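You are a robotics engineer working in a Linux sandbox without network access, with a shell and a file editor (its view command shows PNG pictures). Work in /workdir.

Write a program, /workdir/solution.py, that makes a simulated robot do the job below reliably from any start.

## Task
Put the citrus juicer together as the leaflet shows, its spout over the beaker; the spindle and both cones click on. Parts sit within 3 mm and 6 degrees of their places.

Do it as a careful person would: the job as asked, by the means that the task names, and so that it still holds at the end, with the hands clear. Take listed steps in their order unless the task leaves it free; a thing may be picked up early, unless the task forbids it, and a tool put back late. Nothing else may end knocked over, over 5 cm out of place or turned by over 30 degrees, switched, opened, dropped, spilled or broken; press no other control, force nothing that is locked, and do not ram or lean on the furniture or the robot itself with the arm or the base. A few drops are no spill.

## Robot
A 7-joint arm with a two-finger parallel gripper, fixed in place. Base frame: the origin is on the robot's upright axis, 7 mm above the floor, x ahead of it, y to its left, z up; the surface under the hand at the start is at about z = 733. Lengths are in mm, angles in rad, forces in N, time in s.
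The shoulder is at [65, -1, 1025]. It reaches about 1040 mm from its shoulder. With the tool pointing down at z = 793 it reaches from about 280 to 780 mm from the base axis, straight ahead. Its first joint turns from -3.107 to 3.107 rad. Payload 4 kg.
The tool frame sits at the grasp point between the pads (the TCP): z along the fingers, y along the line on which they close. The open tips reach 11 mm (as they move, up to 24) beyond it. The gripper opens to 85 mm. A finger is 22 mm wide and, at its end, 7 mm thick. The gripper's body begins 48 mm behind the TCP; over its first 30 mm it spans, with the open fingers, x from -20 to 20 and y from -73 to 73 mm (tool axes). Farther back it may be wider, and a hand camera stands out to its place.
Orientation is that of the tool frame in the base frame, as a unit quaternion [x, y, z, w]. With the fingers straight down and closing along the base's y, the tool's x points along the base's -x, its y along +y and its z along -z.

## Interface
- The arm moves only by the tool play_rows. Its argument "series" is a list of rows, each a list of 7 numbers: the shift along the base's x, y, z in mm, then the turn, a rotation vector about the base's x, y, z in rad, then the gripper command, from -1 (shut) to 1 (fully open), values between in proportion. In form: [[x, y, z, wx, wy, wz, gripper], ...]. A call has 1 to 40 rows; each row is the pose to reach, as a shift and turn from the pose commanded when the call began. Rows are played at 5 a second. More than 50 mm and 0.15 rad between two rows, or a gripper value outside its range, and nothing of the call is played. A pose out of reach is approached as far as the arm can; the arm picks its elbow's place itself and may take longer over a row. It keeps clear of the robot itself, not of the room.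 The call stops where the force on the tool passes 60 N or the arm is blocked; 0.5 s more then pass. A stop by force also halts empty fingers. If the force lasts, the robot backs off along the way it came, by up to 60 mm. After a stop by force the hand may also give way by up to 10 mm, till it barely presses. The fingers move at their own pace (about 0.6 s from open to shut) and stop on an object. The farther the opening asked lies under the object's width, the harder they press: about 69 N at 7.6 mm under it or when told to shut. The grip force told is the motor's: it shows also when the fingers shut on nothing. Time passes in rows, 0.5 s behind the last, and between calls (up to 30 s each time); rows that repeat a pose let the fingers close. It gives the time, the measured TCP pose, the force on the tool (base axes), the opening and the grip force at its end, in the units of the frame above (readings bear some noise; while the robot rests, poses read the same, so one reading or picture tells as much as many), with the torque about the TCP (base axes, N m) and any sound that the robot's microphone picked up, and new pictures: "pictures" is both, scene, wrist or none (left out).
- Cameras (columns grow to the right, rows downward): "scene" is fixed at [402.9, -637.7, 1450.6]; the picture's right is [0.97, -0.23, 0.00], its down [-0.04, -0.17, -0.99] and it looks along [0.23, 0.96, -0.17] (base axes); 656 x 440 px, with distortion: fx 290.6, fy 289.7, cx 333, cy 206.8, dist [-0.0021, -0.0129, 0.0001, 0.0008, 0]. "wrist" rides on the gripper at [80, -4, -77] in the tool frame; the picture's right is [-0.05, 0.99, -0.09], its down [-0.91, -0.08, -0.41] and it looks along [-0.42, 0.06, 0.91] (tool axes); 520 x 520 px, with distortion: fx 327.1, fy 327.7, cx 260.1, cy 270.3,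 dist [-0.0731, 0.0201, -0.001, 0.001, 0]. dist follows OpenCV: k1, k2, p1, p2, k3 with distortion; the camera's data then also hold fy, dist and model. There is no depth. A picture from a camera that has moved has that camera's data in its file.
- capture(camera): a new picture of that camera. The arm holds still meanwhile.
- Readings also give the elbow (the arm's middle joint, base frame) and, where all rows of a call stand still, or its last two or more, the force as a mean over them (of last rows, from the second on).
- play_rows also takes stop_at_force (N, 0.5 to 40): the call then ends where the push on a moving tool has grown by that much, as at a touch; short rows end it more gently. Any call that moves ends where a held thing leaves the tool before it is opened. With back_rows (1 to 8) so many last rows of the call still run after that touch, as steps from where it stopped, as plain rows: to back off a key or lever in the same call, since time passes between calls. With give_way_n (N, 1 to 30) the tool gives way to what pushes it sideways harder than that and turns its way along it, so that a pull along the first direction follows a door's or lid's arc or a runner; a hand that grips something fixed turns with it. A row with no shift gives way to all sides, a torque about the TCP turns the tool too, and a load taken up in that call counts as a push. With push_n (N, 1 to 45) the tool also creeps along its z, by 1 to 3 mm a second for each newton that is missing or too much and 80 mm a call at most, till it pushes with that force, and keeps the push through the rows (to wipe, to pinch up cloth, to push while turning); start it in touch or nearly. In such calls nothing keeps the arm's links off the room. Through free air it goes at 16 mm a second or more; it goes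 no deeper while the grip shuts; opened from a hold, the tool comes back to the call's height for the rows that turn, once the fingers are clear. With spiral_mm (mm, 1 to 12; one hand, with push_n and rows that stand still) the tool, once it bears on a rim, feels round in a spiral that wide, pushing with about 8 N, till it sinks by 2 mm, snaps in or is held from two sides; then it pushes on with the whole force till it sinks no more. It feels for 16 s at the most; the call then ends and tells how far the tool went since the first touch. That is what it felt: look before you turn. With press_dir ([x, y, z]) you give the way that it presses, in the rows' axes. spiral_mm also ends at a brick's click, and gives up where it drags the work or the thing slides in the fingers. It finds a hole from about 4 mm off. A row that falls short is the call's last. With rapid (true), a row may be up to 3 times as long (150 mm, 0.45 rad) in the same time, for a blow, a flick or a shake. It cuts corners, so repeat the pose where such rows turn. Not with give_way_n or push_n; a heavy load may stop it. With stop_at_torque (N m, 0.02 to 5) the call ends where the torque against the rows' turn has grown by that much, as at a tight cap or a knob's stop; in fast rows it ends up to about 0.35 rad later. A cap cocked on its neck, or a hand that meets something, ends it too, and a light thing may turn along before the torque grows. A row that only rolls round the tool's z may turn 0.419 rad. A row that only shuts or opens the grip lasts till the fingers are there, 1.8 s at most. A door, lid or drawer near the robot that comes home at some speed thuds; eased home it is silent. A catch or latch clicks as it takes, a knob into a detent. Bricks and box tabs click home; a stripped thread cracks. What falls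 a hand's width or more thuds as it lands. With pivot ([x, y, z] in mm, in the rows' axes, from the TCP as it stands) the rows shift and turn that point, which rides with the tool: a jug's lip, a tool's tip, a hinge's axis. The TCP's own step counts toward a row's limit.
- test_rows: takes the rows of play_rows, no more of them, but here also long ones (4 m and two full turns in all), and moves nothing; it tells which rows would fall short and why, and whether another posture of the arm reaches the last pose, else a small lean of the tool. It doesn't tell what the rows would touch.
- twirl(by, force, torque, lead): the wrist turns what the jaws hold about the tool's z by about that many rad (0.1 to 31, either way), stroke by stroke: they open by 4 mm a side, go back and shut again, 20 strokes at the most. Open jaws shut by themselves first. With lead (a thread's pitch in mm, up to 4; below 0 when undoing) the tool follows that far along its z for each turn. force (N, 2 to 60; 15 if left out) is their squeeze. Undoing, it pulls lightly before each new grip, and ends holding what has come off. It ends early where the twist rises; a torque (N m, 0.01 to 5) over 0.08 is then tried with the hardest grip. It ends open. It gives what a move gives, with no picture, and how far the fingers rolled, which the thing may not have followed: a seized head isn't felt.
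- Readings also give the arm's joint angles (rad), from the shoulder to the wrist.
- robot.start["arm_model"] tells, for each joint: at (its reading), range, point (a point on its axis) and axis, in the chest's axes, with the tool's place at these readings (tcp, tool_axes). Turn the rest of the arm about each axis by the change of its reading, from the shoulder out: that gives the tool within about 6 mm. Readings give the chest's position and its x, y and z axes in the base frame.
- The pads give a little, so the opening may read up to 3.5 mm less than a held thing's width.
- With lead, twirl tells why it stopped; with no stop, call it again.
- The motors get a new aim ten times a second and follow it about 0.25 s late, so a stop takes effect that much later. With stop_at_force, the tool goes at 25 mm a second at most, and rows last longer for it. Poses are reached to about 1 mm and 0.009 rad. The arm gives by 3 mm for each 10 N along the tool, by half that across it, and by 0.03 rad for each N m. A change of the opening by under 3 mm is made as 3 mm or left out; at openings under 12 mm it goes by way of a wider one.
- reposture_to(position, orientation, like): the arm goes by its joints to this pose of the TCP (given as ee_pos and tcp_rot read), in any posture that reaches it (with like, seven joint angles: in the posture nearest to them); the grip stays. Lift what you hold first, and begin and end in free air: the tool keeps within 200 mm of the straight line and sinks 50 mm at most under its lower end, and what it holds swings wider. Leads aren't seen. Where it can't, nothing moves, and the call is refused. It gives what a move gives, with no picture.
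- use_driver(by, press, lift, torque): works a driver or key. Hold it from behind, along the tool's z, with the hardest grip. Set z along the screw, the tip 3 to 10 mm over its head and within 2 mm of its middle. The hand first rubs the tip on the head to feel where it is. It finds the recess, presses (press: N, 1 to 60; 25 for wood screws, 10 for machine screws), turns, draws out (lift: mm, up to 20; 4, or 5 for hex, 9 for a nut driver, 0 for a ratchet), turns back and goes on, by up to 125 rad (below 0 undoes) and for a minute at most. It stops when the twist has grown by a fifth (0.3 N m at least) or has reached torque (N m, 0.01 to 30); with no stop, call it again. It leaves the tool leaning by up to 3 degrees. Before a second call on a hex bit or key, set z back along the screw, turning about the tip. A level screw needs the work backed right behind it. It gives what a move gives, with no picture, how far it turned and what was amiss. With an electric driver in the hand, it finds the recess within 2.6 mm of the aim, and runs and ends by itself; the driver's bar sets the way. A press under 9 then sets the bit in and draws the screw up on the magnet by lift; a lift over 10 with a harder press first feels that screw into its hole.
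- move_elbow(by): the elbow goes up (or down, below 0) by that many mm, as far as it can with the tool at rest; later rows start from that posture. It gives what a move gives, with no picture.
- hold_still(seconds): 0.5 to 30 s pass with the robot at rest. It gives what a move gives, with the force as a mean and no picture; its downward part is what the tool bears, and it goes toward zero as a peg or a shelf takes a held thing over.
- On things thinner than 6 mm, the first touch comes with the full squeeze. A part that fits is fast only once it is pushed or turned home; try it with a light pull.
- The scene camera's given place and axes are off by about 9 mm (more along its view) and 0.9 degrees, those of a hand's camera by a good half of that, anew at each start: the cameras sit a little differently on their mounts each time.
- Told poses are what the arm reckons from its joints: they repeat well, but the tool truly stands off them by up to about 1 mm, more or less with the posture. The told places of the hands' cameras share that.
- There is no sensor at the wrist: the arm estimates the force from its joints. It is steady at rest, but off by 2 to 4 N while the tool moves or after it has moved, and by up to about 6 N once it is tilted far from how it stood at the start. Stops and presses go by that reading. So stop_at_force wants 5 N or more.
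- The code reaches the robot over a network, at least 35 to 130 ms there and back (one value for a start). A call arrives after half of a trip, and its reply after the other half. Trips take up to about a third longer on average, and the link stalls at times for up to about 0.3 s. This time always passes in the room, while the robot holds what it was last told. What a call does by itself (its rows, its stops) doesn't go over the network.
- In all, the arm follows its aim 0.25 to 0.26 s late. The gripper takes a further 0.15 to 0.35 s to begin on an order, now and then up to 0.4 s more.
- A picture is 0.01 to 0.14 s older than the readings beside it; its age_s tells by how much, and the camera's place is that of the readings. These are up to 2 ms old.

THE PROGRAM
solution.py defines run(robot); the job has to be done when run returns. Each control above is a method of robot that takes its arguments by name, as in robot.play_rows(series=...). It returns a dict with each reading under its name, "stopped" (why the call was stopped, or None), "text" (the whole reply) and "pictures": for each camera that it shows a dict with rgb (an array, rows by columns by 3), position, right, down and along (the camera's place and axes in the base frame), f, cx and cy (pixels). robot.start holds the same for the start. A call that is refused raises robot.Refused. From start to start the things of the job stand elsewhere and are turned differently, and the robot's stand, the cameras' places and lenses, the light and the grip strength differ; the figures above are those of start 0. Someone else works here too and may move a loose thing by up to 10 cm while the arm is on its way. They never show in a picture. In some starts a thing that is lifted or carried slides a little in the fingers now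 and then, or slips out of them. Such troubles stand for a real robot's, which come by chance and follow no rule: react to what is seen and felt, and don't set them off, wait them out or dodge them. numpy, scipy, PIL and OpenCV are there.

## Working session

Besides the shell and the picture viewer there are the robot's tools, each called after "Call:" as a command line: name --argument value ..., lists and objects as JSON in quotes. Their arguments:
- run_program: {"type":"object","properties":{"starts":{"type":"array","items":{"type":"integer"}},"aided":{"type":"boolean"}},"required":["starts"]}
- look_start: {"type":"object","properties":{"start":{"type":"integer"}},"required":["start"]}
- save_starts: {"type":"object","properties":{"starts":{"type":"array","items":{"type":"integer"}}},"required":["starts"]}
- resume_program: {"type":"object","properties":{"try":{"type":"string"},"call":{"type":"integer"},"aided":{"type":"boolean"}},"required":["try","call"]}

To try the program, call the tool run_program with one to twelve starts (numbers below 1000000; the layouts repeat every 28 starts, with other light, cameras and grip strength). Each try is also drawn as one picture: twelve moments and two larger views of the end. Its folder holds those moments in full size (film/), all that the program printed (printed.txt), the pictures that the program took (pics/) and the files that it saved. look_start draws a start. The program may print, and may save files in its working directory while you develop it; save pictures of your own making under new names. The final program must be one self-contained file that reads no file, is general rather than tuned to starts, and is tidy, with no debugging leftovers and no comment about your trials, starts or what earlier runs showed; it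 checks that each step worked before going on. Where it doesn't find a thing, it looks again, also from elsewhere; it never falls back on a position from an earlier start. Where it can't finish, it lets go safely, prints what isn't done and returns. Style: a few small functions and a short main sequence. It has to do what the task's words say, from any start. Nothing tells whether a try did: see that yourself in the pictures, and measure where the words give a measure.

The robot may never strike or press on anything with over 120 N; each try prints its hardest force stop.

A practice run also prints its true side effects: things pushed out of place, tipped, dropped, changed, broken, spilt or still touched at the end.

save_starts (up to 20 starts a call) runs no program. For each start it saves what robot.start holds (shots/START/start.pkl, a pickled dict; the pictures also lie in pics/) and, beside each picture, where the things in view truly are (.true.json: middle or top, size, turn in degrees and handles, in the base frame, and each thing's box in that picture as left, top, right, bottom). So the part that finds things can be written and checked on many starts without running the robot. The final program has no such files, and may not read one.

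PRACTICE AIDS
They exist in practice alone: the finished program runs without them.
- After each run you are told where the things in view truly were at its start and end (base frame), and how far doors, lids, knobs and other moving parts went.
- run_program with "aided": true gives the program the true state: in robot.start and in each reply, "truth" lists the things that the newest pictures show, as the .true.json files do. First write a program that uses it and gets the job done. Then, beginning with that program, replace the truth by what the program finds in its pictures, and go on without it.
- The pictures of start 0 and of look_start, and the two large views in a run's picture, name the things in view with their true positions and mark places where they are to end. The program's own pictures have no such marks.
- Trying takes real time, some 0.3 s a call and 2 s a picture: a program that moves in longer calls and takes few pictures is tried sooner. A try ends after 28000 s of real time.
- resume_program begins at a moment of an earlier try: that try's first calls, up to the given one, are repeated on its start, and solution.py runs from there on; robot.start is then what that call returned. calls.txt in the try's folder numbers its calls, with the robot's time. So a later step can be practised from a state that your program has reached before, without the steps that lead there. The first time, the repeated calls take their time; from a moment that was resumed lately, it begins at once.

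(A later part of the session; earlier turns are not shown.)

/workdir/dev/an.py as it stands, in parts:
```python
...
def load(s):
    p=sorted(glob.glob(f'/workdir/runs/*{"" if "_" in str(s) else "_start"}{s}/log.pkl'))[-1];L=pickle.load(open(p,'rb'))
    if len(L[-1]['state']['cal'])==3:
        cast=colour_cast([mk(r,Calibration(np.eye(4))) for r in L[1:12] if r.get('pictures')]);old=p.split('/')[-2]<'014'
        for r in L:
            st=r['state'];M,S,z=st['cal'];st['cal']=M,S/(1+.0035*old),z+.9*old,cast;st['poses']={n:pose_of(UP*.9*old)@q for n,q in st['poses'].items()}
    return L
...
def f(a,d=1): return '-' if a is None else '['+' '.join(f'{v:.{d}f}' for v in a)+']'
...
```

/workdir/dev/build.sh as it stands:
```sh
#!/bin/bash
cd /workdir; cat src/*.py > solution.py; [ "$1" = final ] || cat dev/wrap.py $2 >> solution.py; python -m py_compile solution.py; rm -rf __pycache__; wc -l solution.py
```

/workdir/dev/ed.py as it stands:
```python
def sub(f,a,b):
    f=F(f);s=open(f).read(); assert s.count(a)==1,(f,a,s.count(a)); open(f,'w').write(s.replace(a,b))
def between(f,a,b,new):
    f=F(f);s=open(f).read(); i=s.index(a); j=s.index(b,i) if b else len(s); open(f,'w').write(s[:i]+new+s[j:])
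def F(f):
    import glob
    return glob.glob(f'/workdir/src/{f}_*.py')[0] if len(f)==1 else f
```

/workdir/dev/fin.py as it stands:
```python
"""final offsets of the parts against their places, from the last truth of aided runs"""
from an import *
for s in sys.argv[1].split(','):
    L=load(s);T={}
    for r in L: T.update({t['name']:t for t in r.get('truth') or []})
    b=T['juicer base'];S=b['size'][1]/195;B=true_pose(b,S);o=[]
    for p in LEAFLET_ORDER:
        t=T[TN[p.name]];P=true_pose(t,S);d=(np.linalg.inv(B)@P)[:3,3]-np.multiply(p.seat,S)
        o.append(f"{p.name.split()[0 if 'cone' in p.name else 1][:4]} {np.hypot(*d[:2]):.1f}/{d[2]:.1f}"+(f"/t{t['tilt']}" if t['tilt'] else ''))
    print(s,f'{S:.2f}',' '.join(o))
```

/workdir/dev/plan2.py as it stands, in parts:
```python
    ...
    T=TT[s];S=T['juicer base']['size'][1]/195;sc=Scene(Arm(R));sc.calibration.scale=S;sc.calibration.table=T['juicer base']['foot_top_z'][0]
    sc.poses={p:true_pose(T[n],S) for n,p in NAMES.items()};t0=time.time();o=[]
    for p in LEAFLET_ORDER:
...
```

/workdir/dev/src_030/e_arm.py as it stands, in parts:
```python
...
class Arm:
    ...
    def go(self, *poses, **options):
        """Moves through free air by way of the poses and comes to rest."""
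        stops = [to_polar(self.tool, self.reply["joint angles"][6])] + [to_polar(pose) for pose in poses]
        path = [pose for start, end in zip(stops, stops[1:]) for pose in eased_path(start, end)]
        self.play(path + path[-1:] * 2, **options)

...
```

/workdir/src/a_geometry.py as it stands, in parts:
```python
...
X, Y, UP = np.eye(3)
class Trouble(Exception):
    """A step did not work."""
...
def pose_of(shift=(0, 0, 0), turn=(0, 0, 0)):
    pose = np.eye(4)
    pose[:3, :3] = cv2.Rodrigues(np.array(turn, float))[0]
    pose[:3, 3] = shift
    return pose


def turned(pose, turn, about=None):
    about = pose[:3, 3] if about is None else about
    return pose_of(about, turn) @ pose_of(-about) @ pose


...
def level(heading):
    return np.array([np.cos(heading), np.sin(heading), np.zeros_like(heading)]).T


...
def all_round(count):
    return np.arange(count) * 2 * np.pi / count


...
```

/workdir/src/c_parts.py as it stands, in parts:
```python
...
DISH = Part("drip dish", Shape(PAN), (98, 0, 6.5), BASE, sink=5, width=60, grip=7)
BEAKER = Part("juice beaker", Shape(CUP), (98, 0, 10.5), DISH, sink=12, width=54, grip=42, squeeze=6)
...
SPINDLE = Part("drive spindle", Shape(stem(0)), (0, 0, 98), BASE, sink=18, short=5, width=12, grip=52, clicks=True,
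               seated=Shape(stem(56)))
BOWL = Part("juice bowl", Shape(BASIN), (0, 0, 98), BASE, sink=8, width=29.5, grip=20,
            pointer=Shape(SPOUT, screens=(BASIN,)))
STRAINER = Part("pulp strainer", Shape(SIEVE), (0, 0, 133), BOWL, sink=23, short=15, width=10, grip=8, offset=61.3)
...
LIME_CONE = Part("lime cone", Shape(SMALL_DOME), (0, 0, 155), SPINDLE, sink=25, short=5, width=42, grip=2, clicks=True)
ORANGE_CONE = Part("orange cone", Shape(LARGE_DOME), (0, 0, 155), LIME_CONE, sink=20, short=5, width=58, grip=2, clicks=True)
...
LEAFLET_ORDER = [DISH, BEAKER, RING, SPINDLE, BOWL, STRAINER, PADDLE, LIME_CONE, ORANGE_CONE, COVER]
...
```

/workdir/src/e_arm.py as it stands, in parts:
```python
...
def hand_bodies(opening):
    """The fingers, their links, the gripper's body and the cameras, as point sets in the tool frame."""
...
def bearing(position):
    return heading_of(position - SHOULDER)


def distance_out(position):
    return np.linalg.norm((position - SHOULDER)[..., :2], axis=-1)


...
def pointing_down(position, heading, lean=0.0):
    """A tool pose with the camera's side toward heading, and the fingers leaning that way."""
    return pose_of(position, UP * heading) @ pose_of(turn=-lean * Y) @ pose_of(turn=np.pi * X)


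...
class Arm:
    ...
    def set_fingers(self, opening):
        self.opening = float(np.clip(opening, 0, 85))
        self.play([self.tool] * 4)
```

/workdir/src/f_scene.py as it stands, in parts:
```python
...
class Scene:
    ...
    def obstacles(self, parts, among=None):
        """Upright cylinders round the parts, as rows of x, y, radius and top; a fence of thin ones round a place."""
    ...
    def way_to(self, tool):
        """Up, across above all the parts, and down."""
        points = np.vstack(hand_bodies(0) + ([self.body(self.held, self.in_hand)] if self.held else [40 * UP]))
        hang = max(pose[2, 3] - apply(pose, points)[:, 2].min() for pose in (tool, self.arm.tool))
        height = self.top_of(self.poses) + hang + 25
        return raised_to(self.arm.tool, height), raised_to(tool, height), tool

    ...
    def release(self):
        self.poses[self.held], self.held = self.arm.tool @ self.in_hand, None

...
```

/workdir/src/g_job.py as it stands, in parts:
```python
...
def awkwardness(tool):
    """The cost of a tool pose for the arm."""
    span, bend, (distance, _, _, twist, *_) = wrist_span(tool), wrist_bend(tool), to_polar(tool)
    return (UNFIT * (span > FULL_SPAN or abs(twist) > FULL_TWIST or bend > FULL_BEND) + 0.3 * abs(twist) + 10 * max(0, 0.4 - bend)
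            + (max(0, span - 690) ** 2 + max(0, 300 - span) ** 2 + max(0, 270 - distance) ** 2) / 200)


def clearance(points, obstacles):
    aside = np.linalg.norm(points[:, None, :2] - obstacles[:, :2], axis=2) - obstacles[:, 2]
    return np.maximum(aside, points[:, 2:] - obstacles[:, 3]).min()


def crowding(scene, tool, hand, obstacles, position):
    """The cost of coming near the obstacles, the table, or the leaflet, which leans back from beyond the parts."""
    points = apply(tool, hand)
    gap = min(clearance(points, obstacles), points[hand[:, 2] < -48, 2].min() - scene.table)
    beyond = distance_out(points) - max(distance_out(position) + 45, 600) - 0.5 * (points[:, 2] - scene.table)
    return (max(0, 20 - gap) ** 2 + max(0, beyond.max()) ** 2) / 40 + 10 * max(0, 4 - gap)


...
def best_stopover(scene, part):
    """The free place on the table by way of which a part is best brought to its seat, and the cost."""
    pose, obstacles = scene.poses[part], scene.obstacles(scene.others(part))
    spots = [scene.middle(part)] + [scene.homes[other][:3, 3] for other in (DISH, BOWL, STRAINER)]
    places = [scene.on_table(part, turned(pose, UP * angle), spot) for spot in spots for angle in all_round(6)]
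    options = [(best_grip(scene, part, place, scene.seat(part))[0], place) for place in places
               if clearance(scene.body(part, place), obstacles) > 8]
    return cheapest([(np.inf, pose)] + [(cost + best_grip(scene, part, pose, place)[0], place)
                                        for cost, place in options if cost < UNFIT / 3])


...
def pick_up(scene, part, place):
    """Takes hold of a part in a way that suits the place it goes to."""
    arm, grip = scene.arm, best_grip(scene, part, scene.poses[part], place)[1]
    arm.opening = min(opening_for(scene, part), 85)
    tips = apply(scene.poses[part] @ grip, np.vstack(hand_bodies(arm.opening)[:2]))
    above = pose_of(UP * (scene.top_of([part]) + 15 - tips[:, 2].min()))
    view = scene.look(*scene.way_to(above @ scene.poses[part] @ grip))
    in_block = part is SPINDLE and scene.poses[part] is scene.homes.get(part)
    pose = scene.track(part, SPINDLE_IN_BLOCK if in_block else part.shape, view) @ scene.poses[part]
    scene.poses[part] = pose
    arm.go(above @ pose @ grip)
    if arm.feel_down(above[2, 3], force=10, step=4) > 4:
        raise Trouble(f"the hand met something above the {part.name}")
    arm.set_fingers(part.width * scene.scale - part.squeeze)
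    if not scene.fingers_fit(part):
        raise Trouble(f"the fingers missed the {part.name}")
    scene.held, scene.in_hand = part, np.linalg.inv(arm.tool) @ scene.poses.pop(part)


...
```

```bash
cd /workdir/dev; cat > t_e.py <<'E'
from ed import *
sub('g','[scene.homes[other][:3, 3] for other in (DISH, BOWL, STRAINER)]','[home[:3, 3] for other, home in scene.homes.items() if other in (DISH, BOWL, STRAINER)]')
sub('g','''    scene.poses[part] = pose
    arm.go(above''','''    scene.poses[part] = pose
    scene.homes.setdefault(part, pose)
    arm.go(above''')
sub('plan2.py',';t0=time',';sc.homes={p:sc.poses[p] for p in LEAFLET_ORDER};t0=time')
E
python t_e.py; (timeout 550 python plan2.py 10 3 > p1.txt 2>&1 & timeout 550 python plan2.py 21 8 > p2.txt 2>&1; wait); cat p1.txt p2.txt
cat > topple_tail.py <<'E'

import random
TOPPLE={BEAKER:1,SPINDLE:1,LIME_CONE:1,ORANGE_CONE:1}
_line_up=line_up
def line_up(scene,part):
    if TOPPLE.get(part) and random.random()<0.6:
        TOPPLE[part]=0;arm=scene.arm;t=arm.tool;low=t[2,3]
        ob=scene.obstacles(list(scene.poses));spots=[t[:3,3]+d*level(h) for h in all_round(12) for d in ((70,) if part is SPINDLE else (1,40))]
        spot=max(spots,key=lambda s:clearance(np.array([[s[0],s[1],scene.table]]),ob)-.3*abs(distance_out(s)-560))
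        t=pose_of(spot-t[:3,3])@t
        if part in (LIME_CONE,ORANGE_CONE):
            hand=np.vstack(hand_bodies(60));o=[pose_of(UP*45)@pointing_down(spot,h,1.25) for h in all_round(18)]
            t=min(o,key=lambda q:awkwardness(q)+crowding(scene,q,hand,ob,spot)+random.random()*3)
        else: t=pose_of(UP*12)@turned(t,.6*level(bearing(spot)-np.pi/2+random.uniform(-1.7,1.7)))
        arm.go(*scene.way_to(t));print('topple',part.name);scene.release();arm.set_fingers(arm.width+30);raise Trouble('dropped')
    TOPPLE[part]=0
    return _line_up(scene,part)
E
./build.sh dev dev/topple_tail.py
```

```text
10 537 109
    juice be 617 285/1.3>19 340/1.3>21 13/1.2
    drive sp 560 264/1.3>46 279/1.3>21 200/1.3>82
    juice bo 851 15/0.6 13/0.6 4/0.5 4/0.5 4/0.5 4/0.5
    lime con 629 394/1.3>25 15/1.3 14/1.2
    orange c 522 234/1.3>20 10/1.3 12/1.3
 3 577 84
    juice be 440 12/1.2 10/0.7 10/0.7
    drive sp 653 474/1.3>77 641/1.3>362 14/1.1
    juice bo 748 1/0.2 2/0.2 2/0.2 4/-0.2 3/0.3 2/0.2
    lime con 592 629/1.3>155 18/1.3 142/1.0>144
    orange c 644 509/1.3>15 10/1.3 10/1.3
21 619 126
    juice be 659 309/1.3>17 279/1.3>15 10/0.9
    drive sp 624 377/1.3>31 15/1.3 53/1.3>17
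    juice bo 843 5/0.7 145/-0.3>9 6/0.8 3/0.5 3/0.5 3/0.5
    lime con 545 276/1.3>18 13/1.2 15/1.2
    orange c 706 658/1.3>13 9/1.3 9/1.3
 8 470 138
    juice be 609 286/1.3>14 6/0.8 216/1.3>29
    drive sp 510 90/1.3>10 497/1.3>21 6/0.8
    juice bo 427 0/-0.0 1/-0.0 1/-0.0 1/-0.0 0/-0.0 0/-0.0
    lime con 562 323/1.3>24 13/1.2 15/1.2
    orange c 700 638/1.3>20 167/1.3>14 11/1.3
1240 solution.py
```

Call:
run_program --starts '[174,178,183,184,185,186,187,188]' --aided true

```text
start 174: the program ran to its end; ended at 612 s after 117 calls; force stops 0; side effects: none; picture: runs/031_start174/film.png
truly, at the start (base frame, mm): juicer base middle [133.0, 539.0, 805.0], turned 147.0 degrees; drip dish middle [274.0, 666.0, 753.0], turned -116.0 degrees; juice beaker middle [313.0, 420.0, 779.0], turned 75.0 degrees; seal ring middle [186.0, 299.0, 749.0], turned 6.0 degrees; spouted juice bowl middle [520.0, 518.0, 775.0], turned 73.0 degrees; pulp strainer middle [-101.0, 580.0, 758.0], turned 121.0 degrees; pulp paddle middle [544.0, 363.0, 752.0], turned 153.0 degrees; dust cover middle [31.0, 716.0, 789.0], turned 53.0 degrees; drive spindle middle [307.0, 499.0, 792.0], turned 11.0 degrees; small lime cone middle [46.0, 381.0, 766.0], turned -36.0 degrees; large orange cone middle [390.0, 315.0, 774.0], turned 131.0 degrees; spindle block middle [307.0, 499.0, 759.0], turned 1.0 degrees
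truly, at the end (base frame, mm): juicer base middle [133.0, 539.0, 805.0], turned 147.0 degrees; drip dish middle [273.0, 663.0, 753.0], turned -115.0 degrees; juice beaker middle [313.0, 420.0, 779.0], turned 75.0 degrees; seal ring middle [186.0, 299.0, 749.0], turned 6.0 degrees; spouted juice bowl middle [520.0, 518.0, 775.0], turned 73.0 degrees; pulp strainer middle [-101.0, 580.0, 758.0], turned 121.0 degrees; pulp paddle middle [544.0, 363.0, 752.0], turned 153.0 degrees; dust cover middle [31.0, 716.0, 789.0], turned 53.0 degrees; drive spindle middle [307.0, 499.0, 792.0], turned 11.0 degrees; small lime cone middle [46.0, 381.0, 766.0], turned -36.0 degrees; large orange cone middle [390.0, 315.0, 774.0], turned 131.0 degrees; juicer leaflet middle [342.0, 814.0, 877.0], turned -35.0 degrees; spindle block middle [307.0, 499.0, 759.0], turned 1.0 degrees
truly, parts that move: pizza box inner wall turns from 90 (shut) to 0 (open) degrees: 0 at the start, 0 to 0 on the way, 0 at the end
Fitting the drip dish: the fingers missed the drip dish
Fitting the drip dish: the fingers missed the drip dish
Fitting the drip dish: the drip dish is not where it was
Fitting the drip dish: the fingers missed the drip dish
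Fitting the drip dish: the fingers missed the drip dish
Fitting the drip dish: the fingers missed the drip dish
Fitting the drip dish: the fingers missed the drip dish
Fitting the drip dish: the fingers missed the drip dish
Stopped: the drip dish could not be fitted. Not fitted: drip dish, juice beaker, seal ring, drive spindle, juice bowl, pulp strainer, pulp paddle, lime cone, orange cone, dust cover.
calls 118 real 1599 cpu 440

start 178: the program ran to its end; ended at 2328 s after 437 calls; force stops 0; side effects: none; picture: runs/031_start178/film.png
truly, at the start (base frame, mm): juicer base middle [499.0, -258.0, 788.0], turned -80.0 degrees; drip dish middle [527.0, -129.0, 738.0], turned 143.0 degrees; juice beaker middle [535.0, -396.0, 763.0], turned -18.0 degrees; seal ring middle [318.0, -188.0, 735.0], turned -123.0 degrees; spouted juice bowl middle [730.0, -550.0, 759.0], turned 62.0 degrees; pulp strainer middle [313.0, -5.0, 743.0], turned -69.0 degrees; pulp paddle middle [493.0, -539.0, 737.0], turned -149.0 degrees; dust cover middle [491.0, -11.0, 773.0], turned 59.0 degrees; drive spindle middle [431.0, -421.0, 775.0], turned 27.0 degrees; small lime cone middle [293.0, -585.0, 751.0], turned -74.0 degrees; large orange cone middle [327.0, -450.0, 758.0], turned -87.0 degrees; juicer leaflet middle [745.0, -163.0, 863.0], turned -90.0 degrees; spindle block middle [431.0, -421.0, 744.0], turned -92.0 degrees
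truly, at the end (base frame, mm): juicer base middle [499.0, -258.0, 788.0], turned -80.0 degrees; drip dish middle [439.0, -269.0, 745.0], turned -107.0 degrees; juice beaker middle [439.0, -269.0, 774.0], turned 74.0 degrees; spouted juice bowl middle [520.0, -254.0, 858.0], turned -79.0 degrees; pulp strainer middle [535.0, -252.0, 878.0], turned 123.0 degrees; pulp paddle middle [535.0, -252.0, 878.0], turned -80.0 degrees; dust cover middle [536.0, -252.0, 927.0], turned 41.0 degrees; large orange cone middle [536.0, -251.0, 914.0], turned -56.0 degrees; spindle block middle [431.0, -421.0, 744.0], turned -92.0 degrees; juicer leaflet middle [762.0, -148.0, 863.0], turned -86.0 degrees
truly, parts that move: pizza box right side turns from 90 (shut) to 0 (open) degrees: 0 at the start, 0 to 0 on the way, 0 at the end; pizza box back wall turns from 90 (shut) to 0 (open) degrees: -0 at the start, -0 to -0 on the way, -0 at the end; pizza box left back ear turns from 90 (shut) to 0 (open) degrees: 0 at the start, 0 to 0 on the way, 0 at the end; pizza box lid turns from 90 (shut) to 0 (open) degrees: 0 at the start, 0 to 0 on the way, 0 at the end; pizza box left lid wing turns from 90 (shut) to 0 (open) degrees: 0 at the start, 0 to 0 on the way, 0 at the end; pizza box inner wall turns from 90 (shut) to 0 (open) degrees: 0 at the start, 0 to 0 on the way, 0 at the end; pizza box wall top turns from 90 (shut) to 0 (open) degrees: -0 at the start, -0 to -0 on the way, -0 at the end; pizza box right front ear turns from 90 (shut) to 0 (open) degrees: -0 at the start, -0 to -0 on the way, -0 at the end
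topple juice beaker
Fitting the juice beaker: dropped
topple drive spindle
Fitting the drive spindle: dropped
Fitting the juice bowl: the juice bowl is nowhere to be seen
Fitting the juice bowl: the juice bowl is nowhere to be seen
Fitting the juice bowl: the juice bowl is nowhere to be seen
Fitting the juice bowl: the juice bowl is nowhere to be seen
Fitting the juice bowl: the juice bowl is nowhere to be seen
Fitting the pulp paddle: stopped in row 5: the held thing left the tool; the commanded pose is now the measured one
topple lime cone
Fitting the lime cone: dropped
Fitting the dust cover: stopped in row 11: the held thing left the tool; the commanded pose is now the measured one
The juicer is put together.
calls 438 real 6373 cpu 3931

start 183: the program ran to its end; ended at 3 s after 3 calls; force stops 0; side effects: none; picture: runs/031_start183/film.png
truly, at the start (base frame, mm): juicer base middle [242.0, 541.0, 804.0], turned 23.0 degrees; drip dish middle [319.0, 395.0, 750.0], turned 119.0 degrees; juice beaker middle [198.0, 367.0, 777.0], turned 81.0 degrees; seal ring middle [66.0, 287.0, 747.0], turned -118.0 degrees; spouted juice bowl middle [438.0, 649.0, 772.0], turned -98.0 degrees; pulp strainer middle [-18.0, 386.0, 755.0], turned 167.0 degrees; pulp paddle middle [491.0, 407.0, 749.0], turned -157.0 degrees; dust cover middle [14.0, 569.0, 788.0], turned 15.0 degrees; drive spindle middle [460.0, 483.0, 790.0], turned 126.0 degrees; small lime cone middle [570.0, 495.0, 764.0], turned -9.0 degrees; large orange cone middle [367.0, 499.0, 771.0], turned 19.0 degrees; pizza box inner wall middle [-271.0, 381.0, 743.0], turned to 0.0 degrees (shut 90.0, open 0.0); pizza box wall top middle [-298.0, 377.0, 743.0], turned to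 -0.0 degrees (shut 90.0, open 0.0); pizza box front wall middle [-325.0, 373.0, 743.0], turned to -0.0 degrees (shut 90.0, open 0.0); pizza box left front ear middle [-306.0, 264.0, 743.0], turned to -0.0 degrees (shut 90.0, open 0.0)
truly, at the end (base frame, mm): juicer base middle [242.0, 541.0, 804.0], turned 23.0 degrees; drip dish middle [319.0, 395.0, 750.0], turned 119.0 degrees; juice beaker middle [198.0, 367.0, 777.0], turned 81.0 degrees; seal ring middle [66.0, 287.0, 747.0], turned -118.0 degrees; spouted juice bowl middle [438.0, 649.0, 772.0], turned -98.0 degrees; pulp strainer middle [-18.0, 386.0, 755.0], turned 167.0 degrees; pulp paddle middle [491.0, 407.0, 749.0], turned -157.0 degrees; dust cover middle [14.0, 569.0, 788.0], turned 15.0 degrees; drive spindle middle [460.0, 483.0, 790.0], turned 126.0 degrees; small lime cone middle [570.0, 495.0, 764.0], turned -9.0 degrees; large orange cone middle [367.0, 499.0, 771.0], turned 19.0 degrees; pizza box inner wall middle [-271.0, 381.0, 743.0], turned to 0.0 degrees (shut 90.0, open 0.0); pizza box wall top middle [-298.0, 377.0, 743.0], turned to -0.0 degrees (shut 90.0, open 0.0); pizza box front wall middle [-325.0, 373.0, 743.0], turned to -0.0 degrees (shut 90.0, open 0.0); pizza box left front ear middle [-306.0, 264.0, 743.0], turned to -0.0 degrees (shut 90.0, open 0.0)
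truly, parts that move: pizza box inner wall turns from 90 (shut) to 0 (open) degrees: 0 at the start, 0 to 0 on the way, 0 at the end; pizza box wall top turns from 90 (shut) to 0 (open) degrees: -0 at the start, -0 to -0 on the way, -0 at the end; pizza box front wall turns from 90 (shut) to 0 (open) degrees: -0 at the start, -0 to -0 on the way, -0 at the end; pizza box left front ear turns from 90 (shut) to 0 (open) degrees: -0 at the start, -0 to -0 on the way, -0 at the end
Stopped: it found no way there; nothing moved. Not fitted: drip dish, juice beaker, seal ring, drive spindle, juice bowl, pulp strainer, pulp paddle, lime cone, orange cone, dust cover.
calls 3 real 1 cpu 0

start 184: the program ran to its end; ended at 963 s after 194 calls; force stops 2, the hardest at 81 N; side effects: juicer spindle on the floor; picture: runs/031_start184/film.png
truly, at the start (base frame, mm): juicer base middle [347.0, -447.0, 797.0], turned -115.0 degrees; drip dish middle [186.0, -332.0, 747.0], turned 105.0 degrees; juice beaker middle [223.0, -541.0, 772.0], turned 106.0 degrees; seal ring middle [438.0, -388.0, 744.0], turned -104.0 degrees; spouted juice bowl middle [201.0, -796.0, 768.0], turned 13.0 degrees; pulp strainer middle [428.0, -182.0, 752.0], turned -54.0 degrees; pulp paddle middle [189.0, -682.0, 746.0], turned 27.0 degrees; dust cover middle [620.0, -242.0, 782.0], turned -133.0 degrees; drive spindle middle [27.0, -480.0, 784.0], turned 88.0 degrees; small lime cone middle [350.0, -610.0, 760.0], turned 160.0 degrees; large orange cone middle [428.0, -575.0, 767.0], turned -117.0 degrees; spindle block middle [27.0, -480.0, 753.0], turned -144.0 degrees
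truly, at the end (base frame, mm): juicer base middle [347.0, -447.0, 797.0], turned -115.0 degrees; drip dish middle [293.0, -422.0, 754.0], turned 82.0 degrees; juice beaker middle [295.0, -422.0, 783.0], turned 145.0 degrees; seal ring middle [381.0, -462.0, 842.0], turned -15.0 degrees; spouted juice bowl middle [201.0, -796.0, 768.0], turned 13.0 degrees; pulp strainer middle [428.0, -182.0, 752.0], turned -54.0 degrees; pulp paddle middle [189.0, -682.0, 746.0], turned 27.0 degrees; dust cover middle [620.0, -242.0, 782.0], turned -133.0 degrees; small lime cone middle [350.0, -610.0, 760.0], turned 160.0 degrees; large orange cone middle [428.0, -575.0, 767.0], turned -117.0 degrees; pizza box inner wall middle [623.0, -30.0, 740.0], turned to 0.0 degrees (shut 90.0, open 0.0); pizza box wall top middle [642.0, -10.0, 740.0], turned to -0.0 degrees (shut 90.0, open 0.0); pizza box left front ear middle [579.0, 84.0, 740.0], turned to -0.0 degrees (shut 90.0, open 0.0); pizza box front wall middle [661.0, 9.0, 740.0], turned to -0.0 degrees (shut 90.0, open 0.0); pizza box right front ear middle [740.0, -68.0, 740.0], turned to -0.0 degrees (shut 90.0, open 0.0)
truly, parts that move: pizza box inner wall turns from 90 (shut) to 0 (open) degrees: 0 at the start, 0 to 0 on the way, 0 at the end; pizza box wall top turns from 90 (shut) to 0 (open) degrees: -0 at the start, -0 to -0 on the way, -0 at the end; pizza box right front ear turns from 90 (shut) to 0 (open) degrees: -0 at the start, -0 to -0 on the way, -0 at the end; pizza box front wall turns from 90 (shut) to 0 (open) degrees: -0 at the start, -0 to -0 on the way, -0 at the end; pizza box left side turns from 90 (shut) to 0 (open) degrees: 0 at the start, 0 to 0 on the way, 0 at the end; pizza box left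 front ear turns from 90 (shut) to 0 (open) degrees: -0 at the start, -0 to -0 on the way, -0 at the end; pizza box left back ear turns from 90 (shut) to 0 (open) degrees: 0 at the start, 0 to 0 on the way, 0 at the end
topple drive spindle
Fitting the drive spindle: dropped
Fitting the drive spindle: the drive spindle is not where it was
Fitting the drive spindle: stopped in row 2: the force on the tool passed its limit at 76 N (the readings are from after the stop); the commanded pose is now the measured one
Fitting the drive spindle: the drive spindle is not where it was
Fitting the drive spindle: stopped in row 2: the force on the tool passed its limit at 81 N (the readings are from after the stop); the commanded pose is now the measured one
Fitting the drive spindle: the drive spindle is not where it was
Fitting the drive spindle: a pose is out of reach
Fitting the drive spindle: the drive spindle is not where it was
Stopped: the drive spindle could not be fitted. Not fitted: drive spindle, juice bowl, pulp strainer, pulp paddle, lime cone, orange cone, dust cover.
calls 195 real 2720 cpu 1102

start 185: the program ran to its end; ended at 936 s after 249 calls; force stops 0; side effects: none; picture: runs/031_start185/film.png
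truly, at the start (base frame, mm): juicer base middle [472.0, 373.0, 810.0], turned 140.0 degrees; drip dish middle [604.0, 141.0, 758.0], turned -129.0 degrees; juice beaker middle [607.0, 381.0, 784.0], turned -138.0 degrees; seal ring middle [315.0, 280.0, 755.0], turned 36.0 degrees; spouted juice bowl middle [345.0, 597.0, 780.0], turned 91.0 degrees; pulp strainer middle [188.0, 389.0, 763.0], turned -1.0 degrees; pulp paddle middle [727.0, 179.0, 757.0], turned -146.0 degrees; dust cover middle [818.0, 329.0, 794.0], turned 69.0 degrees; drive spindle middle [599.0, 243.0, 796.0], turned -64.0 degrees; small lime cone middle [579.0, 496.0, 771.0], turned 91.0 degrees; large orange cone middle [687.0, 44.0, 779.0], turned 56.0 degrees; spindle block middle [599.0, 243.0, 764.0], turned -27.0 degrees
truly, at the end (base frame, mm): juicer base middle [472.0, 373.0, 810.0], turned 140.0 degrees; drip dish middle [513.0, 420.0, 765.0], turned -41.0 degrees; juice beaker middle [513.0, 420.0, 795.0], turned -135.0 degrees; spouted juice bowl middle [458.0, 355.0, 881.0], turned 137.0 degrees; pulp strainer middle [447.0, 344.0, 901.0], turned -31.0 degrees; pulp paddle middle [447.0, 344.0, 901.0], turned 140.0 degrees; dust cover middle [447.0, 343.0, 952.0], turned 89.0 degrees; large orange cone middle [447.0, 343.0, 938.0], turned 95.0 degrees; spindle block middle [599.0, 243.0, 764.0], turned -27.0 degrees
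truly, parts that move: pizza box wall top turns from 90 (shut) to 0 (open) degrees: -0 at the start, -0 to -0 on the way, -0 at the end; pizza box inner wall turns from 90 (shut) to 0 (open) degrees: 0 at the start, 0 to 0 on the way, 0 at the end; pizza box front wall turns from 90 (shut) to 0 (open) degrees: -0 at the start, -0 to -0 on the way, -0 at the end; pizza box right front ear turns from 90 (shut) to 0 (open) degrees: -0 at the start, -0 to -0 on the way, -0 at the end; pizza box left front ear turns from 90 (shut) to 0 (open) degrees: -0 at the start, -0 to -0 on the way, -0 at the end
Fitting the drip dish: stopped in row 5: the held thing left the tool; the commanded pose is now the measured one
Fitting the pulp paddle: stopped in row 14: the held thing left the tool; the commanded pose is now the measured one
The juicer is put together.
calls 250 real 1946 cpu 454

start 186: the program ran to its end; ended at 754 s after 195 calls; force stops 0; side effects: none; picture: runs/031_start186/film.png
truly, at the start (base frame, mm): juicer base middle [246.0, 563.0, 807.0], turned 153.0 degrees; drip dish middle [156.0, 321.0, 753.0], turned 121.0 degrees; juice beaker middle [424.0, 348.0, 780.0], turned 67.0 degrees; seal ring middle [254.0, 298.0, 749.0], turned 1.0 degrees; spouted juice bowl middle [592.0, 604.0, 775.0], turned 42.0 degrees; pulp strainer middle [-84.0, 372.0, 758.0], turned 169.0 degrees; pulp paddle middle [560.0, 340.0, 752.0], turned -86.0 degrees; dust cover middle [-10.0, 570.0, 791.0], turned -114.0 degrees; drive spindle middle [579.0, 463.0, 793.0], turned 41.0 degrees; small lime cone middle [217.0, 383.0, 767.0], turned -119.0 degrees; large orange cone middle [424.0, 441.0, 774.0], turned -133.0 degrees
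truly, at the end (base frame, mm): juicer base middle [246.0, 563.0, 807.0], turned 153.0 degrees; drip dish middle [275.0, 622.0, 760.0], turned 84.0 degrees; juice beaker middle [275.0, 622.0, 792.0], turned 76.0 degrees; spouted juice bowl middle [236.0, 541.0, 881.0], turned 152.0 degrees; pulp strainer middle [-84.0, 372.0, 758.0], turned 169.0 degrees; pulp paddle middle [560.0, 340.0, 752.0], turned -86.0 degrees; dust cover middle [-10.0, 570.0, 791.0], turned -114.0 degrees; drive spindle middle [227.0, 527.0, 895.0], turned 88.0 degrees; small lime cone middle [217.0, 383.0, 767.0], turned -119.0 degrees; large orange cone middle [424.0, 441.0, 774.0], turned -133.0 degrees; pizza box inner wall middle [-243.0, 394.0, 745.0], turned to 0.0 degrees (shut 90.0, open 0.0); pizza box wall top middle [-270.0, 393.0, 745.0], turned to -0.0 degrees (shut 90.0, open 0.0); pizza box left front ear middle [-291.0, 281.0, 745.0], turned to -0.0 degrees (shut 90.0, open 0.0); pizza box front wall middle [-298.0, 392.0, 745.0], turned to -0.0 degrees (shut 90.0, open 0.0); pizza box right front ear middle [-301.0, 502.0, 745.0], turned to -0.0 degrees (shut 90.0, open 0.0); pizza box left side middle [-408.0, 276.0, 745.0], turned to 0.0 degrees (shut 90.0, open 0.0)
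truly, parts that move: pizza box inner wall turns from 90 (shut) to 0 (open) degrees: 0 at the start, 0 to 0 on the way, 0 at the end; pizza box wall top turns from 90 (shut) to 0 (open) degrees: -0 at the start, -0 to -0 on the way, -0 at the end; pizza box left front ear turns from 90 (shut) to 0 (open) degrees: -0 at the start, -0 to -0 on the way, -0 at the end; pizza box front wall turns from 90 (shut) to 0 (open) degrees: -0 at the start, -0 to -0 on the way, -0 at the end; pizza box right front ear turns from 90 (shut) to 0 (open) degrees: -0 at the start, -0 to -0 on the way, -0 at the end; pizza box left side turns from 90 (shut) to 0 (open) degrees: 0 at the start, 0 to 0 on the way, 0 at the end
topple juice beaker
Fitting the juice beaker: dropped
Fitting the pulp strainer: a pose is out of reach
Fitting the pulp strainer: a pose is out of reach
Fitting the pulp strainer: a pose is out of reach
Fitting the pulp strainer: a pose is out of reach
Fitting the pulp strainer: a pose is out of reach
Fitting the pulp strainer: a pose is out of reach
Fitting the pulp strainer: a pose is out of reach
Fitting the pulp strainer: a pose is out of reach
Stopped: the pulp strainer could not be fitted. Not fitted: pulp strainer, pulp paddle, lime cone, orange cone, dust cover.
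calls 196 real 1733 cpu 440

start 187: the program ran to its end; ended at 900 s after 242 calls; force stops 0; side effects: none; picture: runs/031_start187/film.png
truly, at the start (base frame, mm): juicer base middle [669.0, 158.0, 794.0], turned -99.0 degrees; drip dish middle [551.0, 335.0, 746.0], turned 165.0 degrees; juice beaker middle [498.0, -110.0, 770.0], turned -149.0 degrees; seal ring middle [483.0, 184.0, 743.0], turned 147.0 degrees; spouted juice bowl middle [712.0, -176.0, 766.0], turned -109.0 degrees; pulp strainer middle [656.0, 524.0, 750.0], turned 50.0 degrees; pulp paddle middle [461.0, 20.0, 745.0], turned 17.0 degrees; dust cover middle [731.0, 305.0, 780.0], turned -100.0 degrees; drive spindle middle [676.0, 15.0, 782.0], turned -46.0 degrees; small lime cone middle [829.0, 101.0, 758.0], turned 63.0 degrees; large orange cone middle [458.0, 102.0, 765.0], turned -143.0 degrees; spindle block middle [676.0, 15.0, 751.0], turned -90.0 degrees
truly, at the end (base frame, mm): juicer base middle [669.0, 158.0, 794.0], turned -99.0 degrees; drip dish middle [611.0, 167.0, 752.0], turned 166.0 degrees; juice beaker middle [612.0, 167.0, 781.0], turned -138.0 degrees; spouted juice bowl middle [691.0, 154.0, 862.0], turned -97.0 degrees; pulp strainer middle [705.0, 151.0, 881.0], turned 11.0 degrees; pulp paddle middle [706.0, 151.0, 881.0], turned -100.0 degrees; dust cover middle [706.0, 152.0, 929.0], turned -109.0 degrees; large orange cone middle [705.0, 152.0, 916.0], turned -86.0 degrees; spindle block middle [676.0, 15.0, 751.0], turned -90.0 degrees; juicer leaflet middle [971.0, 57.0, 870.0], turned -97.0 degrees
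truly, parts that move: pizza box inner wall turns from 90 (shut) to 0 (open) degrees: 0 at the start, 0 to 0 on the way, 0 at the end; pizza box left front ear turns from 90 (shut) to 0 (open) degrees: -0 at the start, -0 to -0 on the way, -0 at the end; pizza box wall top turns from 90 (shut) to 0 (open) degrees: -0 at the start, -0 to -0 on the way, -0 at the end; pizza box front wall turns from 90 (shut) to 0 (open) degrees: -0 at the start, -0 to -0 on the way, -0 at the end; pizza box right front ear turns from 90 (shut) to 0 (open) degrees: -0 at the start, -0 to -0 on the way, -0 at the end
topple drive spindle
Fitting the drive spindle: dropped
The juicer is put together.
calls 243 real 1964 cpu 470

start 188: the program ran to its end; ended at 1202 s after 298 calls; force stops 0; side effects: none; picture: runs/031_start188/film.png
truly, at the start (base frame, mm): juicer base middle [230.0, 552.0, 793.0], turned -158.0 degrees; drip dish middle [420.0, 359.0, 746.0], turned 47.0 degrees; juice beaker middle [594.0, 414.0, 769.0], turned 109.0 degrees; seal ring middle [278.0, 369.0, 743.0], turned -8.0 degrees; spouted juice bowl middle [-8.0, 583.0, 765.0], turned -114.0 degrees; pulp strainer middle [77.0, 429.0, 750.0], turned 23.0 degrees; pulp paddle middle [368.0, 718.0, 745.0], turned -129.0 degrees; dust cover middle [534.0, 713.0, 779.0], turned -60.0 degrees; drive spindle middle [487.0, 517.0, 780.0], turned 71.0 degrees; small lime cone middle [468.0, 443.0, 758.0], turned -80.0 degrees; large orange cone middle [371.0, 563.0, 764.0], turned 164.0 degrees
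truly, at the end (base frame, mm): juicer base middle [231.0, 551.0, 793.0], turned -159.0 degrees; drip dish middle [210.0, 605.0, 752.0], turned 115.0 degrees; juice beaker middle [211.0, 605.0, 779.0], turned 170.0 degrees; spouted juice bowl middle [239.0, 531.0, 858.0], turned -161.0 degrees; pulp strainer middle [243.0, 517.0, 876.0], turned -6.0 degrees; pulp paddle middle [243.0, 518.0, 876.0], turned -159.0 degrees; dust cover middle [243.0, 517.0, 923.0], turned -48.0 degrees; large orange cone middle [243.0, 518.0, 910.0], turned -93.0 degrees; spindle block middle [488.0, 516.0, 751.0], turned -9.0 degrees
truly, parts that move: pizza box inner wall turns from 90 (shut) to 0 (open) degrees: 0 at the start, 0 to 0 on the way, 0 at the end; pizza box right front ear turns from 90 (shut) to 0 (open) degrees: -0 at the start, -0 to -0 on the way, -0 at the end; pizza box wall top turns from 90 (shut) to 0 (open) degrees: -0 at the start, -0 to -0 on the way, -0 at the end; pizza box front wall turns from 90 (shut) to 0 (open) degrees: -0 at the start, -0 to -0 on the way, -0 at the end; pizza box left front ear turns from 90 (shut) to 0 (open) degrees: -0 at the start, -0 to -0 on the way, -0 at the end; pizza box right side turns from 90 (shut) to 0 (open) degrees: 0 at the start, 0 to 0 on the way, 0 at the end; pizza box left side turns from 90 (shut) to 0 (open) degrees: 0 at the start, 0 to 0 on the way, 0 at the end
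topple lime cone
Fitting the lime cone: dropped
topple orange cone
Fitting the orange cone: dropped
Fitting the orange cone: stopped in row 23: the held thing left the tool; the commanded pose is now the measured one
The juicer is put together.
calls 299 real 2569 cpu 754
```

```bash
cd /workdir/dev
python an.py 174 'dish pick' | cut -c1-200 | head -14; python an.py 186 'strainer' | cut -c1-300 | head -14; cat > t_e.py <<'E'
from an import *
L=load('174');print(L[20]['state']['cal'][1:3],[t for t in L[20]['truth'] if 'dish' in t['name']])
L=load('183')
for r in L: print(r['ee_pos'],r['tcp_rot'],r['joint angles'],r['elbow'])
for s in list(range(32))+[56,57,84,85]:
    r=pickle.load(open(f'../shots/{s}/start.pkl','rb'));q=r['joint angles']
    if abs(q[2])>.3 or abs(q[4])>.3: print(s,r['ee_pos'],q)
for p in sorted(glob.glob('../runs/03[01]*/log.pkl')):
    L=pickle.load(open(p,'rb'));print(p[8:20],f(L[0]['ee_pos'],0),f(L[0]['joint angles']),f(L[1]['joint angles']))
E
python t_e.py
```

```text
# 174
21 rip dish pick_up/look [277.8 666.2 784.9] [-0 0 -0] w82.3/0 err [-8.3 0.1 -7.1 0.0 0.0 0.0]
22 rip dish pick_up [268.3 669.4 784.2] [-0 -1 -2] w82.3/0
23 rip dish pick_up/feel_down [268.3 669.4 763.8] [1 -1 1] w81.9/0
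24 rip dish pick_up/set_fingers [268.6 668.9 765.0] [1 1 2] w62.8/41
35 rip dish pick_up/look [271.0 667.1 794.7] [2 -0 0] w82.3/0 err [-7.3 0.7 -1.3 5.4 0.0 0.0]
36 rip dish pick_up [277.5 666.7 794.0] [2 -1 0] w82.3/0
37 rip dish pick_up/feel_down [277.5 666.4 768.8] [2 -1 1] w82.3/0
38 rip dish pick_up/set_fingers [277.4 666.3 768.8] [1 -1 1] w62.0/42
48 rip dish pick_up/look [270.5 667.6 792.7] [0 -2 2] w81.9/0 err [0.3 2.4 -1.2 3.7 0.0 0.0]
57 rip dish pick_up/look [277.5 666.4 785.0] [1 2 0] w81.9/0 err [-8.4 0.5 -7.1 0.0 0.0 0.0]
58 rip dish pick_up [267.6 669.0 784.3] [0 0 -2] w81.9/0
59 rip dish pick_up/feel_down [267.7 669.1 763.4] [-0 1 -1] w81.9/0
60 rip dish pick_up/set_fingers [268.5 670.0 765.0] [1 1 1] w62.8/42
# 186
130 strainer locate/find_nearby/look_round/look_down/look [-133.1 337.5 1000.1] [-2 -0 -0] w85.2/0 err [-0.9 0.3 0.7 0.0 0.0 0.0]
131 strainer locate/find_nearby/look_round/look_down/straighten [-133.1 337.5 1000.1] [-2 -0 -1] w85.2/0 out of reach, approached as far as the arm can: row 1
132 strainer locate/find_nearby/look_round/look_down/look [-133.3 337.5 1001.3] [-2 0 -1] w85.2/0 err [-0.9 0.3 0.7 0.0 0.0 0.0] out of reach, approached as far as the arm can: row 2 (row 2: the arm would meet the robot's body; short by 12.0 mm and 0.017 rad)
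133 strainer free_hand/let_go/set_fingers [-133.3 337.4 1001.2] [-2 1 -1] w85.2/0
134 strainer free_hand/let_go [-133.3 337.4 1001.2] [-2 0 -1] w85.2/0
135 strainer locate_juicer/look_round/look_down/look [171.1 521.6 1077.9] [-1 0 -1] w85.2/0 err [-0.5 0.8 0.7 0.0 0.0 0.0]
136 strainer locate_juicer/look_round/look_down/straighten [170.9 521.6 1078.0] [-1 -1 -0] w85.2/0 out of reach, approached as far as the arm can: row 1
137 strainer locate_juicer/look_round/look_down/look [188.9 423.2 1078.4] [-2 1 -1] w85.2/0 err [-0.4 0.9 0.7 0.0 0.0 0.0]
138 strainer locate_juicer/look_round/look_down/look [261.4 494.6 1077.6] [-2 0 -2] w85.2/0 err [-0.3 0.9 0.7 0.0 0.0 0.0]
139 strainer locate/find_nearby/look_round/look_down/look [-129.6 341.7 1002.0] [-1 -0 -1] w84.9/0 err [-0.9 0.3 0.7 0.0 0.0 0.0] out of reach, approached as far as the arm can: row 19 (row 19: the arm would meet the robot's body; short by 6.0 mm and 0.017 rad)
140 strainer free_hand/let_go/set_fingers [-129.5 341.9 1002.2] [-1 0 -1] w84.9/0
141 strainer free_hand/let_go [-129.5 341.9 1002.2] [-1 0 -1] w84.9/0
142 strainer locate_juicer/look_round/look_down/look [171.4 521.6 1078.9] [-3 -1 -1] w85.2/0 err [-0.5 0.8 0.7 0.0 0.0 0.0]
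(np.float64(1.1296146047305453), np.float64(736.8852975554155)) [{'name': 'drip dish', 'centre': [274.0, 666.0, 753.0], 'size': [63.0, 63.0, 17.0], 'yaw': -116.0, 'tilt': 0, 'foot_top_z': [744.0, 761.0]}]
[-39.6, 374.0, 1082.9] [0.0, 1.0, 0.0, 0.0] [1.45, 0.215, -0.476, 1.522, 0.099, 1.428, 1.21] [76.0, 85.0, 1437.0]
[-39.5, 374.0, 1082.9] [0.0, 1.0, 0.0, 0.0] [1.45, 0.215, -0.476, 1.522, 0.099, 1.428, 1.21] [76.0, 85.0, 1437.0]
[-39.5, 374.0, 1082.9] [0.0, 1.0, 0.0, 0.0] [1.45, 0.215, -0.476, 1.522, 0.099, 1.428, 1.21] [76.0, 85.0, 1437.0]
3 [450.2, 94.4, 1028.4] [-0.518, 0.447, -1.108, 1.611, 0.408, 1.34, 2.494]
4 [506.8, -195.4, 1041.4] [-0.077, 0.464, 0.553, 1.325, -0.239, 1.421, -2.524]
8 [457.2, 98.8, 1045.9] [-0.476, 0.436, -1.072, 1.543, 0.386, 1.393, 2.517]
9 [366.7, 87.6, 1136.8] [2.135, -0.476, 1.241, 1.588, 0.457, 1.702, 2.272]
12 [457.8, 44.8, 1100.6] [-0.733, 0.613, -1.543, 1.419, 0.616, 1.677, 2.414]
14 [449.7, -69.2, 1055.5] [-2.452, -0.71, -1.442, 1.557, -0.709, 1.667, -2.171]
17 [432.1, 156.8, 1058.9] [-0.271, 0.365, -0.944, 1.529, 0.297, 1.401, 2.449]
19 [420.1, -188.7, 1117.3] [-0.171, 0.223, 0.415, 1.389, -0.089, 1.546, -2.567]
21 [449.2, 27.6, 1119.3] [-0.733, 0.382, -1.201, 1.395, 0.358, 1.6, 2.71]
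26 [498.6, -215.4, 1040.4] [-0.14, 0.463, 0.522, 1.323, -0.229, 1.415, -2.491]
27 [431.5, -157.1, 1114.0] [-0.051, 0.22, 0.463, 1.407, -0.096, 1.539, -2.635]
29 [439.3, 136.4, 1050.4] [-0.398, 0.419, -1.086, 1.552, 0.374, 1.398, 2.424]
30 [458.0, 49.5, 1094.8] [-0.723, 0.63, -1.557, 1.435, 0.632, 1.672, 2.382]
56 [494.0, 4.5, 1031.8] [-0.696, 0.56, -1.164, 1.497, 0.517, 1.422, 2.653]
57 [459.6, 9.5, 1114.4] [-0.815, 0.571, -1.497, 1.381, 0.572, 1.691, 2.552]
030_start170 [459 -36 1093] [2.1 -0.7 1.4 1.5 0.7 1.8 2.5] [-0.1 0.5 0.0 0.9 -0.0 1.8 0.0]
030_start172 [148 -401 1055] [-1.3 0.2 0.0 1.5 -0.0 1.4 -1.8] [-1.3 0.5 0.0 0.9 -0.0 1.8 0.0]
030_start173 [451 90 1120] [-0.6 0.4 -1.2 1.4 0.4 1.6 2.5] [0.2 0.5 -0.0 0.9 0.0 1.8 -0.0]
030_start175 [458 -5 1096] [-0.9 0.6 -1.5 1.4 0.6 1.6 2.6] [-0.0 0.5 0.0 0.9 -0.0 1.8 0.0]
030_start176 [452 83 1120] [-0.6 0.4 -1.2 1.4 0.4 1.6 2.6] [0.2 0.5 -0.0 0.9 0.0 1.8 -0.0]
030_start177 [338 312 1062] [0.9 0.3 0.0 1.5 -0.0 1.4 2.3] [0.8 0.5 0.0 0.9 -0.0 1.8 0.0]
030_start178 [527 -132 1015] [0.2 0.5 0.8 1.4 -0.3 1.4 -2.6] [-0.3 0.5 0.0 0.9 -0.0 1.8 0.0]
030_start179 [426 173 1027] [-0.1 0.3 -0.7 1.6 0.2 1.3 2.5] [0.4 0.5 -0.1 0.9 0.0 1.8 -0.0]
030_start180 [460 -18 1113] [2.2 -0.7 1.4 1.4 0.7 1.8 2.5] [-0.0 0.5 0.0 0.9 -0.0 1.8 0.0]
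030_start181 [200 414 1040] [1.2 0.3 -0.0 1.5 0.0 1.3 1.9] [1.2 0.5 0.0 0.9 -0.0 1.8 0.0]
030_start182 [421 196 1038] [-0.1 0.3 -0.8 1.6 0.2 1.3 2.4] [0.5 0.5 -0.0 0.9 0.0 1.8 -0.0]
031_start174 [301 349 1076] [1.0 0.3 -0.0 1.4 0.0 1.4 2.2] [1.0 0.5 0.0 0.9 -0.0 1.8 0.0]
031_start178 [527 -132 1015] [0.2 0.5 0.8 1.4 -0.3 1.4 -2.6] [-0.3 0.5 0.0 0.9 -0.0 1.8 0.0]
031_start183 [-40 374 1083] [1.4 0.2 -0.5 1.5 0.1 1.4 1.2] [1.4 0.2 -0.5 1.5 0.1 1.4 1.2]
031_start184 [28 -376 1120] [-1.7 0.1 -0.0 1.5 -0.0 1.5 -1.5] [-1.7 0.5 -0.0 0.9 0.0 1.8 -0.0]
031_start185 [426 174 1063] [-0.1 0.3 -0.8 1.5 0.2 1.4 2.5] [0.4 0.5 -0.0 0.9 0.0 1.8 -0.0]
031_start186 [449 98 1044] [-0.5 0.4 -1.1 1.6 0.4 1.4 2.5] [0.2 0.5 -0.0 0.9 0.0 1.8 -0.0]
031_start187 [456 56 1066] [-0.6 0.4 -1.1 1.5 0.4 1.4 2.6] [0.1 0.5 0.0 0.9 -0.0 1.8 0.0]
031_start188 [115 434 1066] [1.4 0.3 -0.0 1.4 0.0 1.4 1.7] [1.4 0.5 -0.0 0.9 0.0 1.8 0.0]
```

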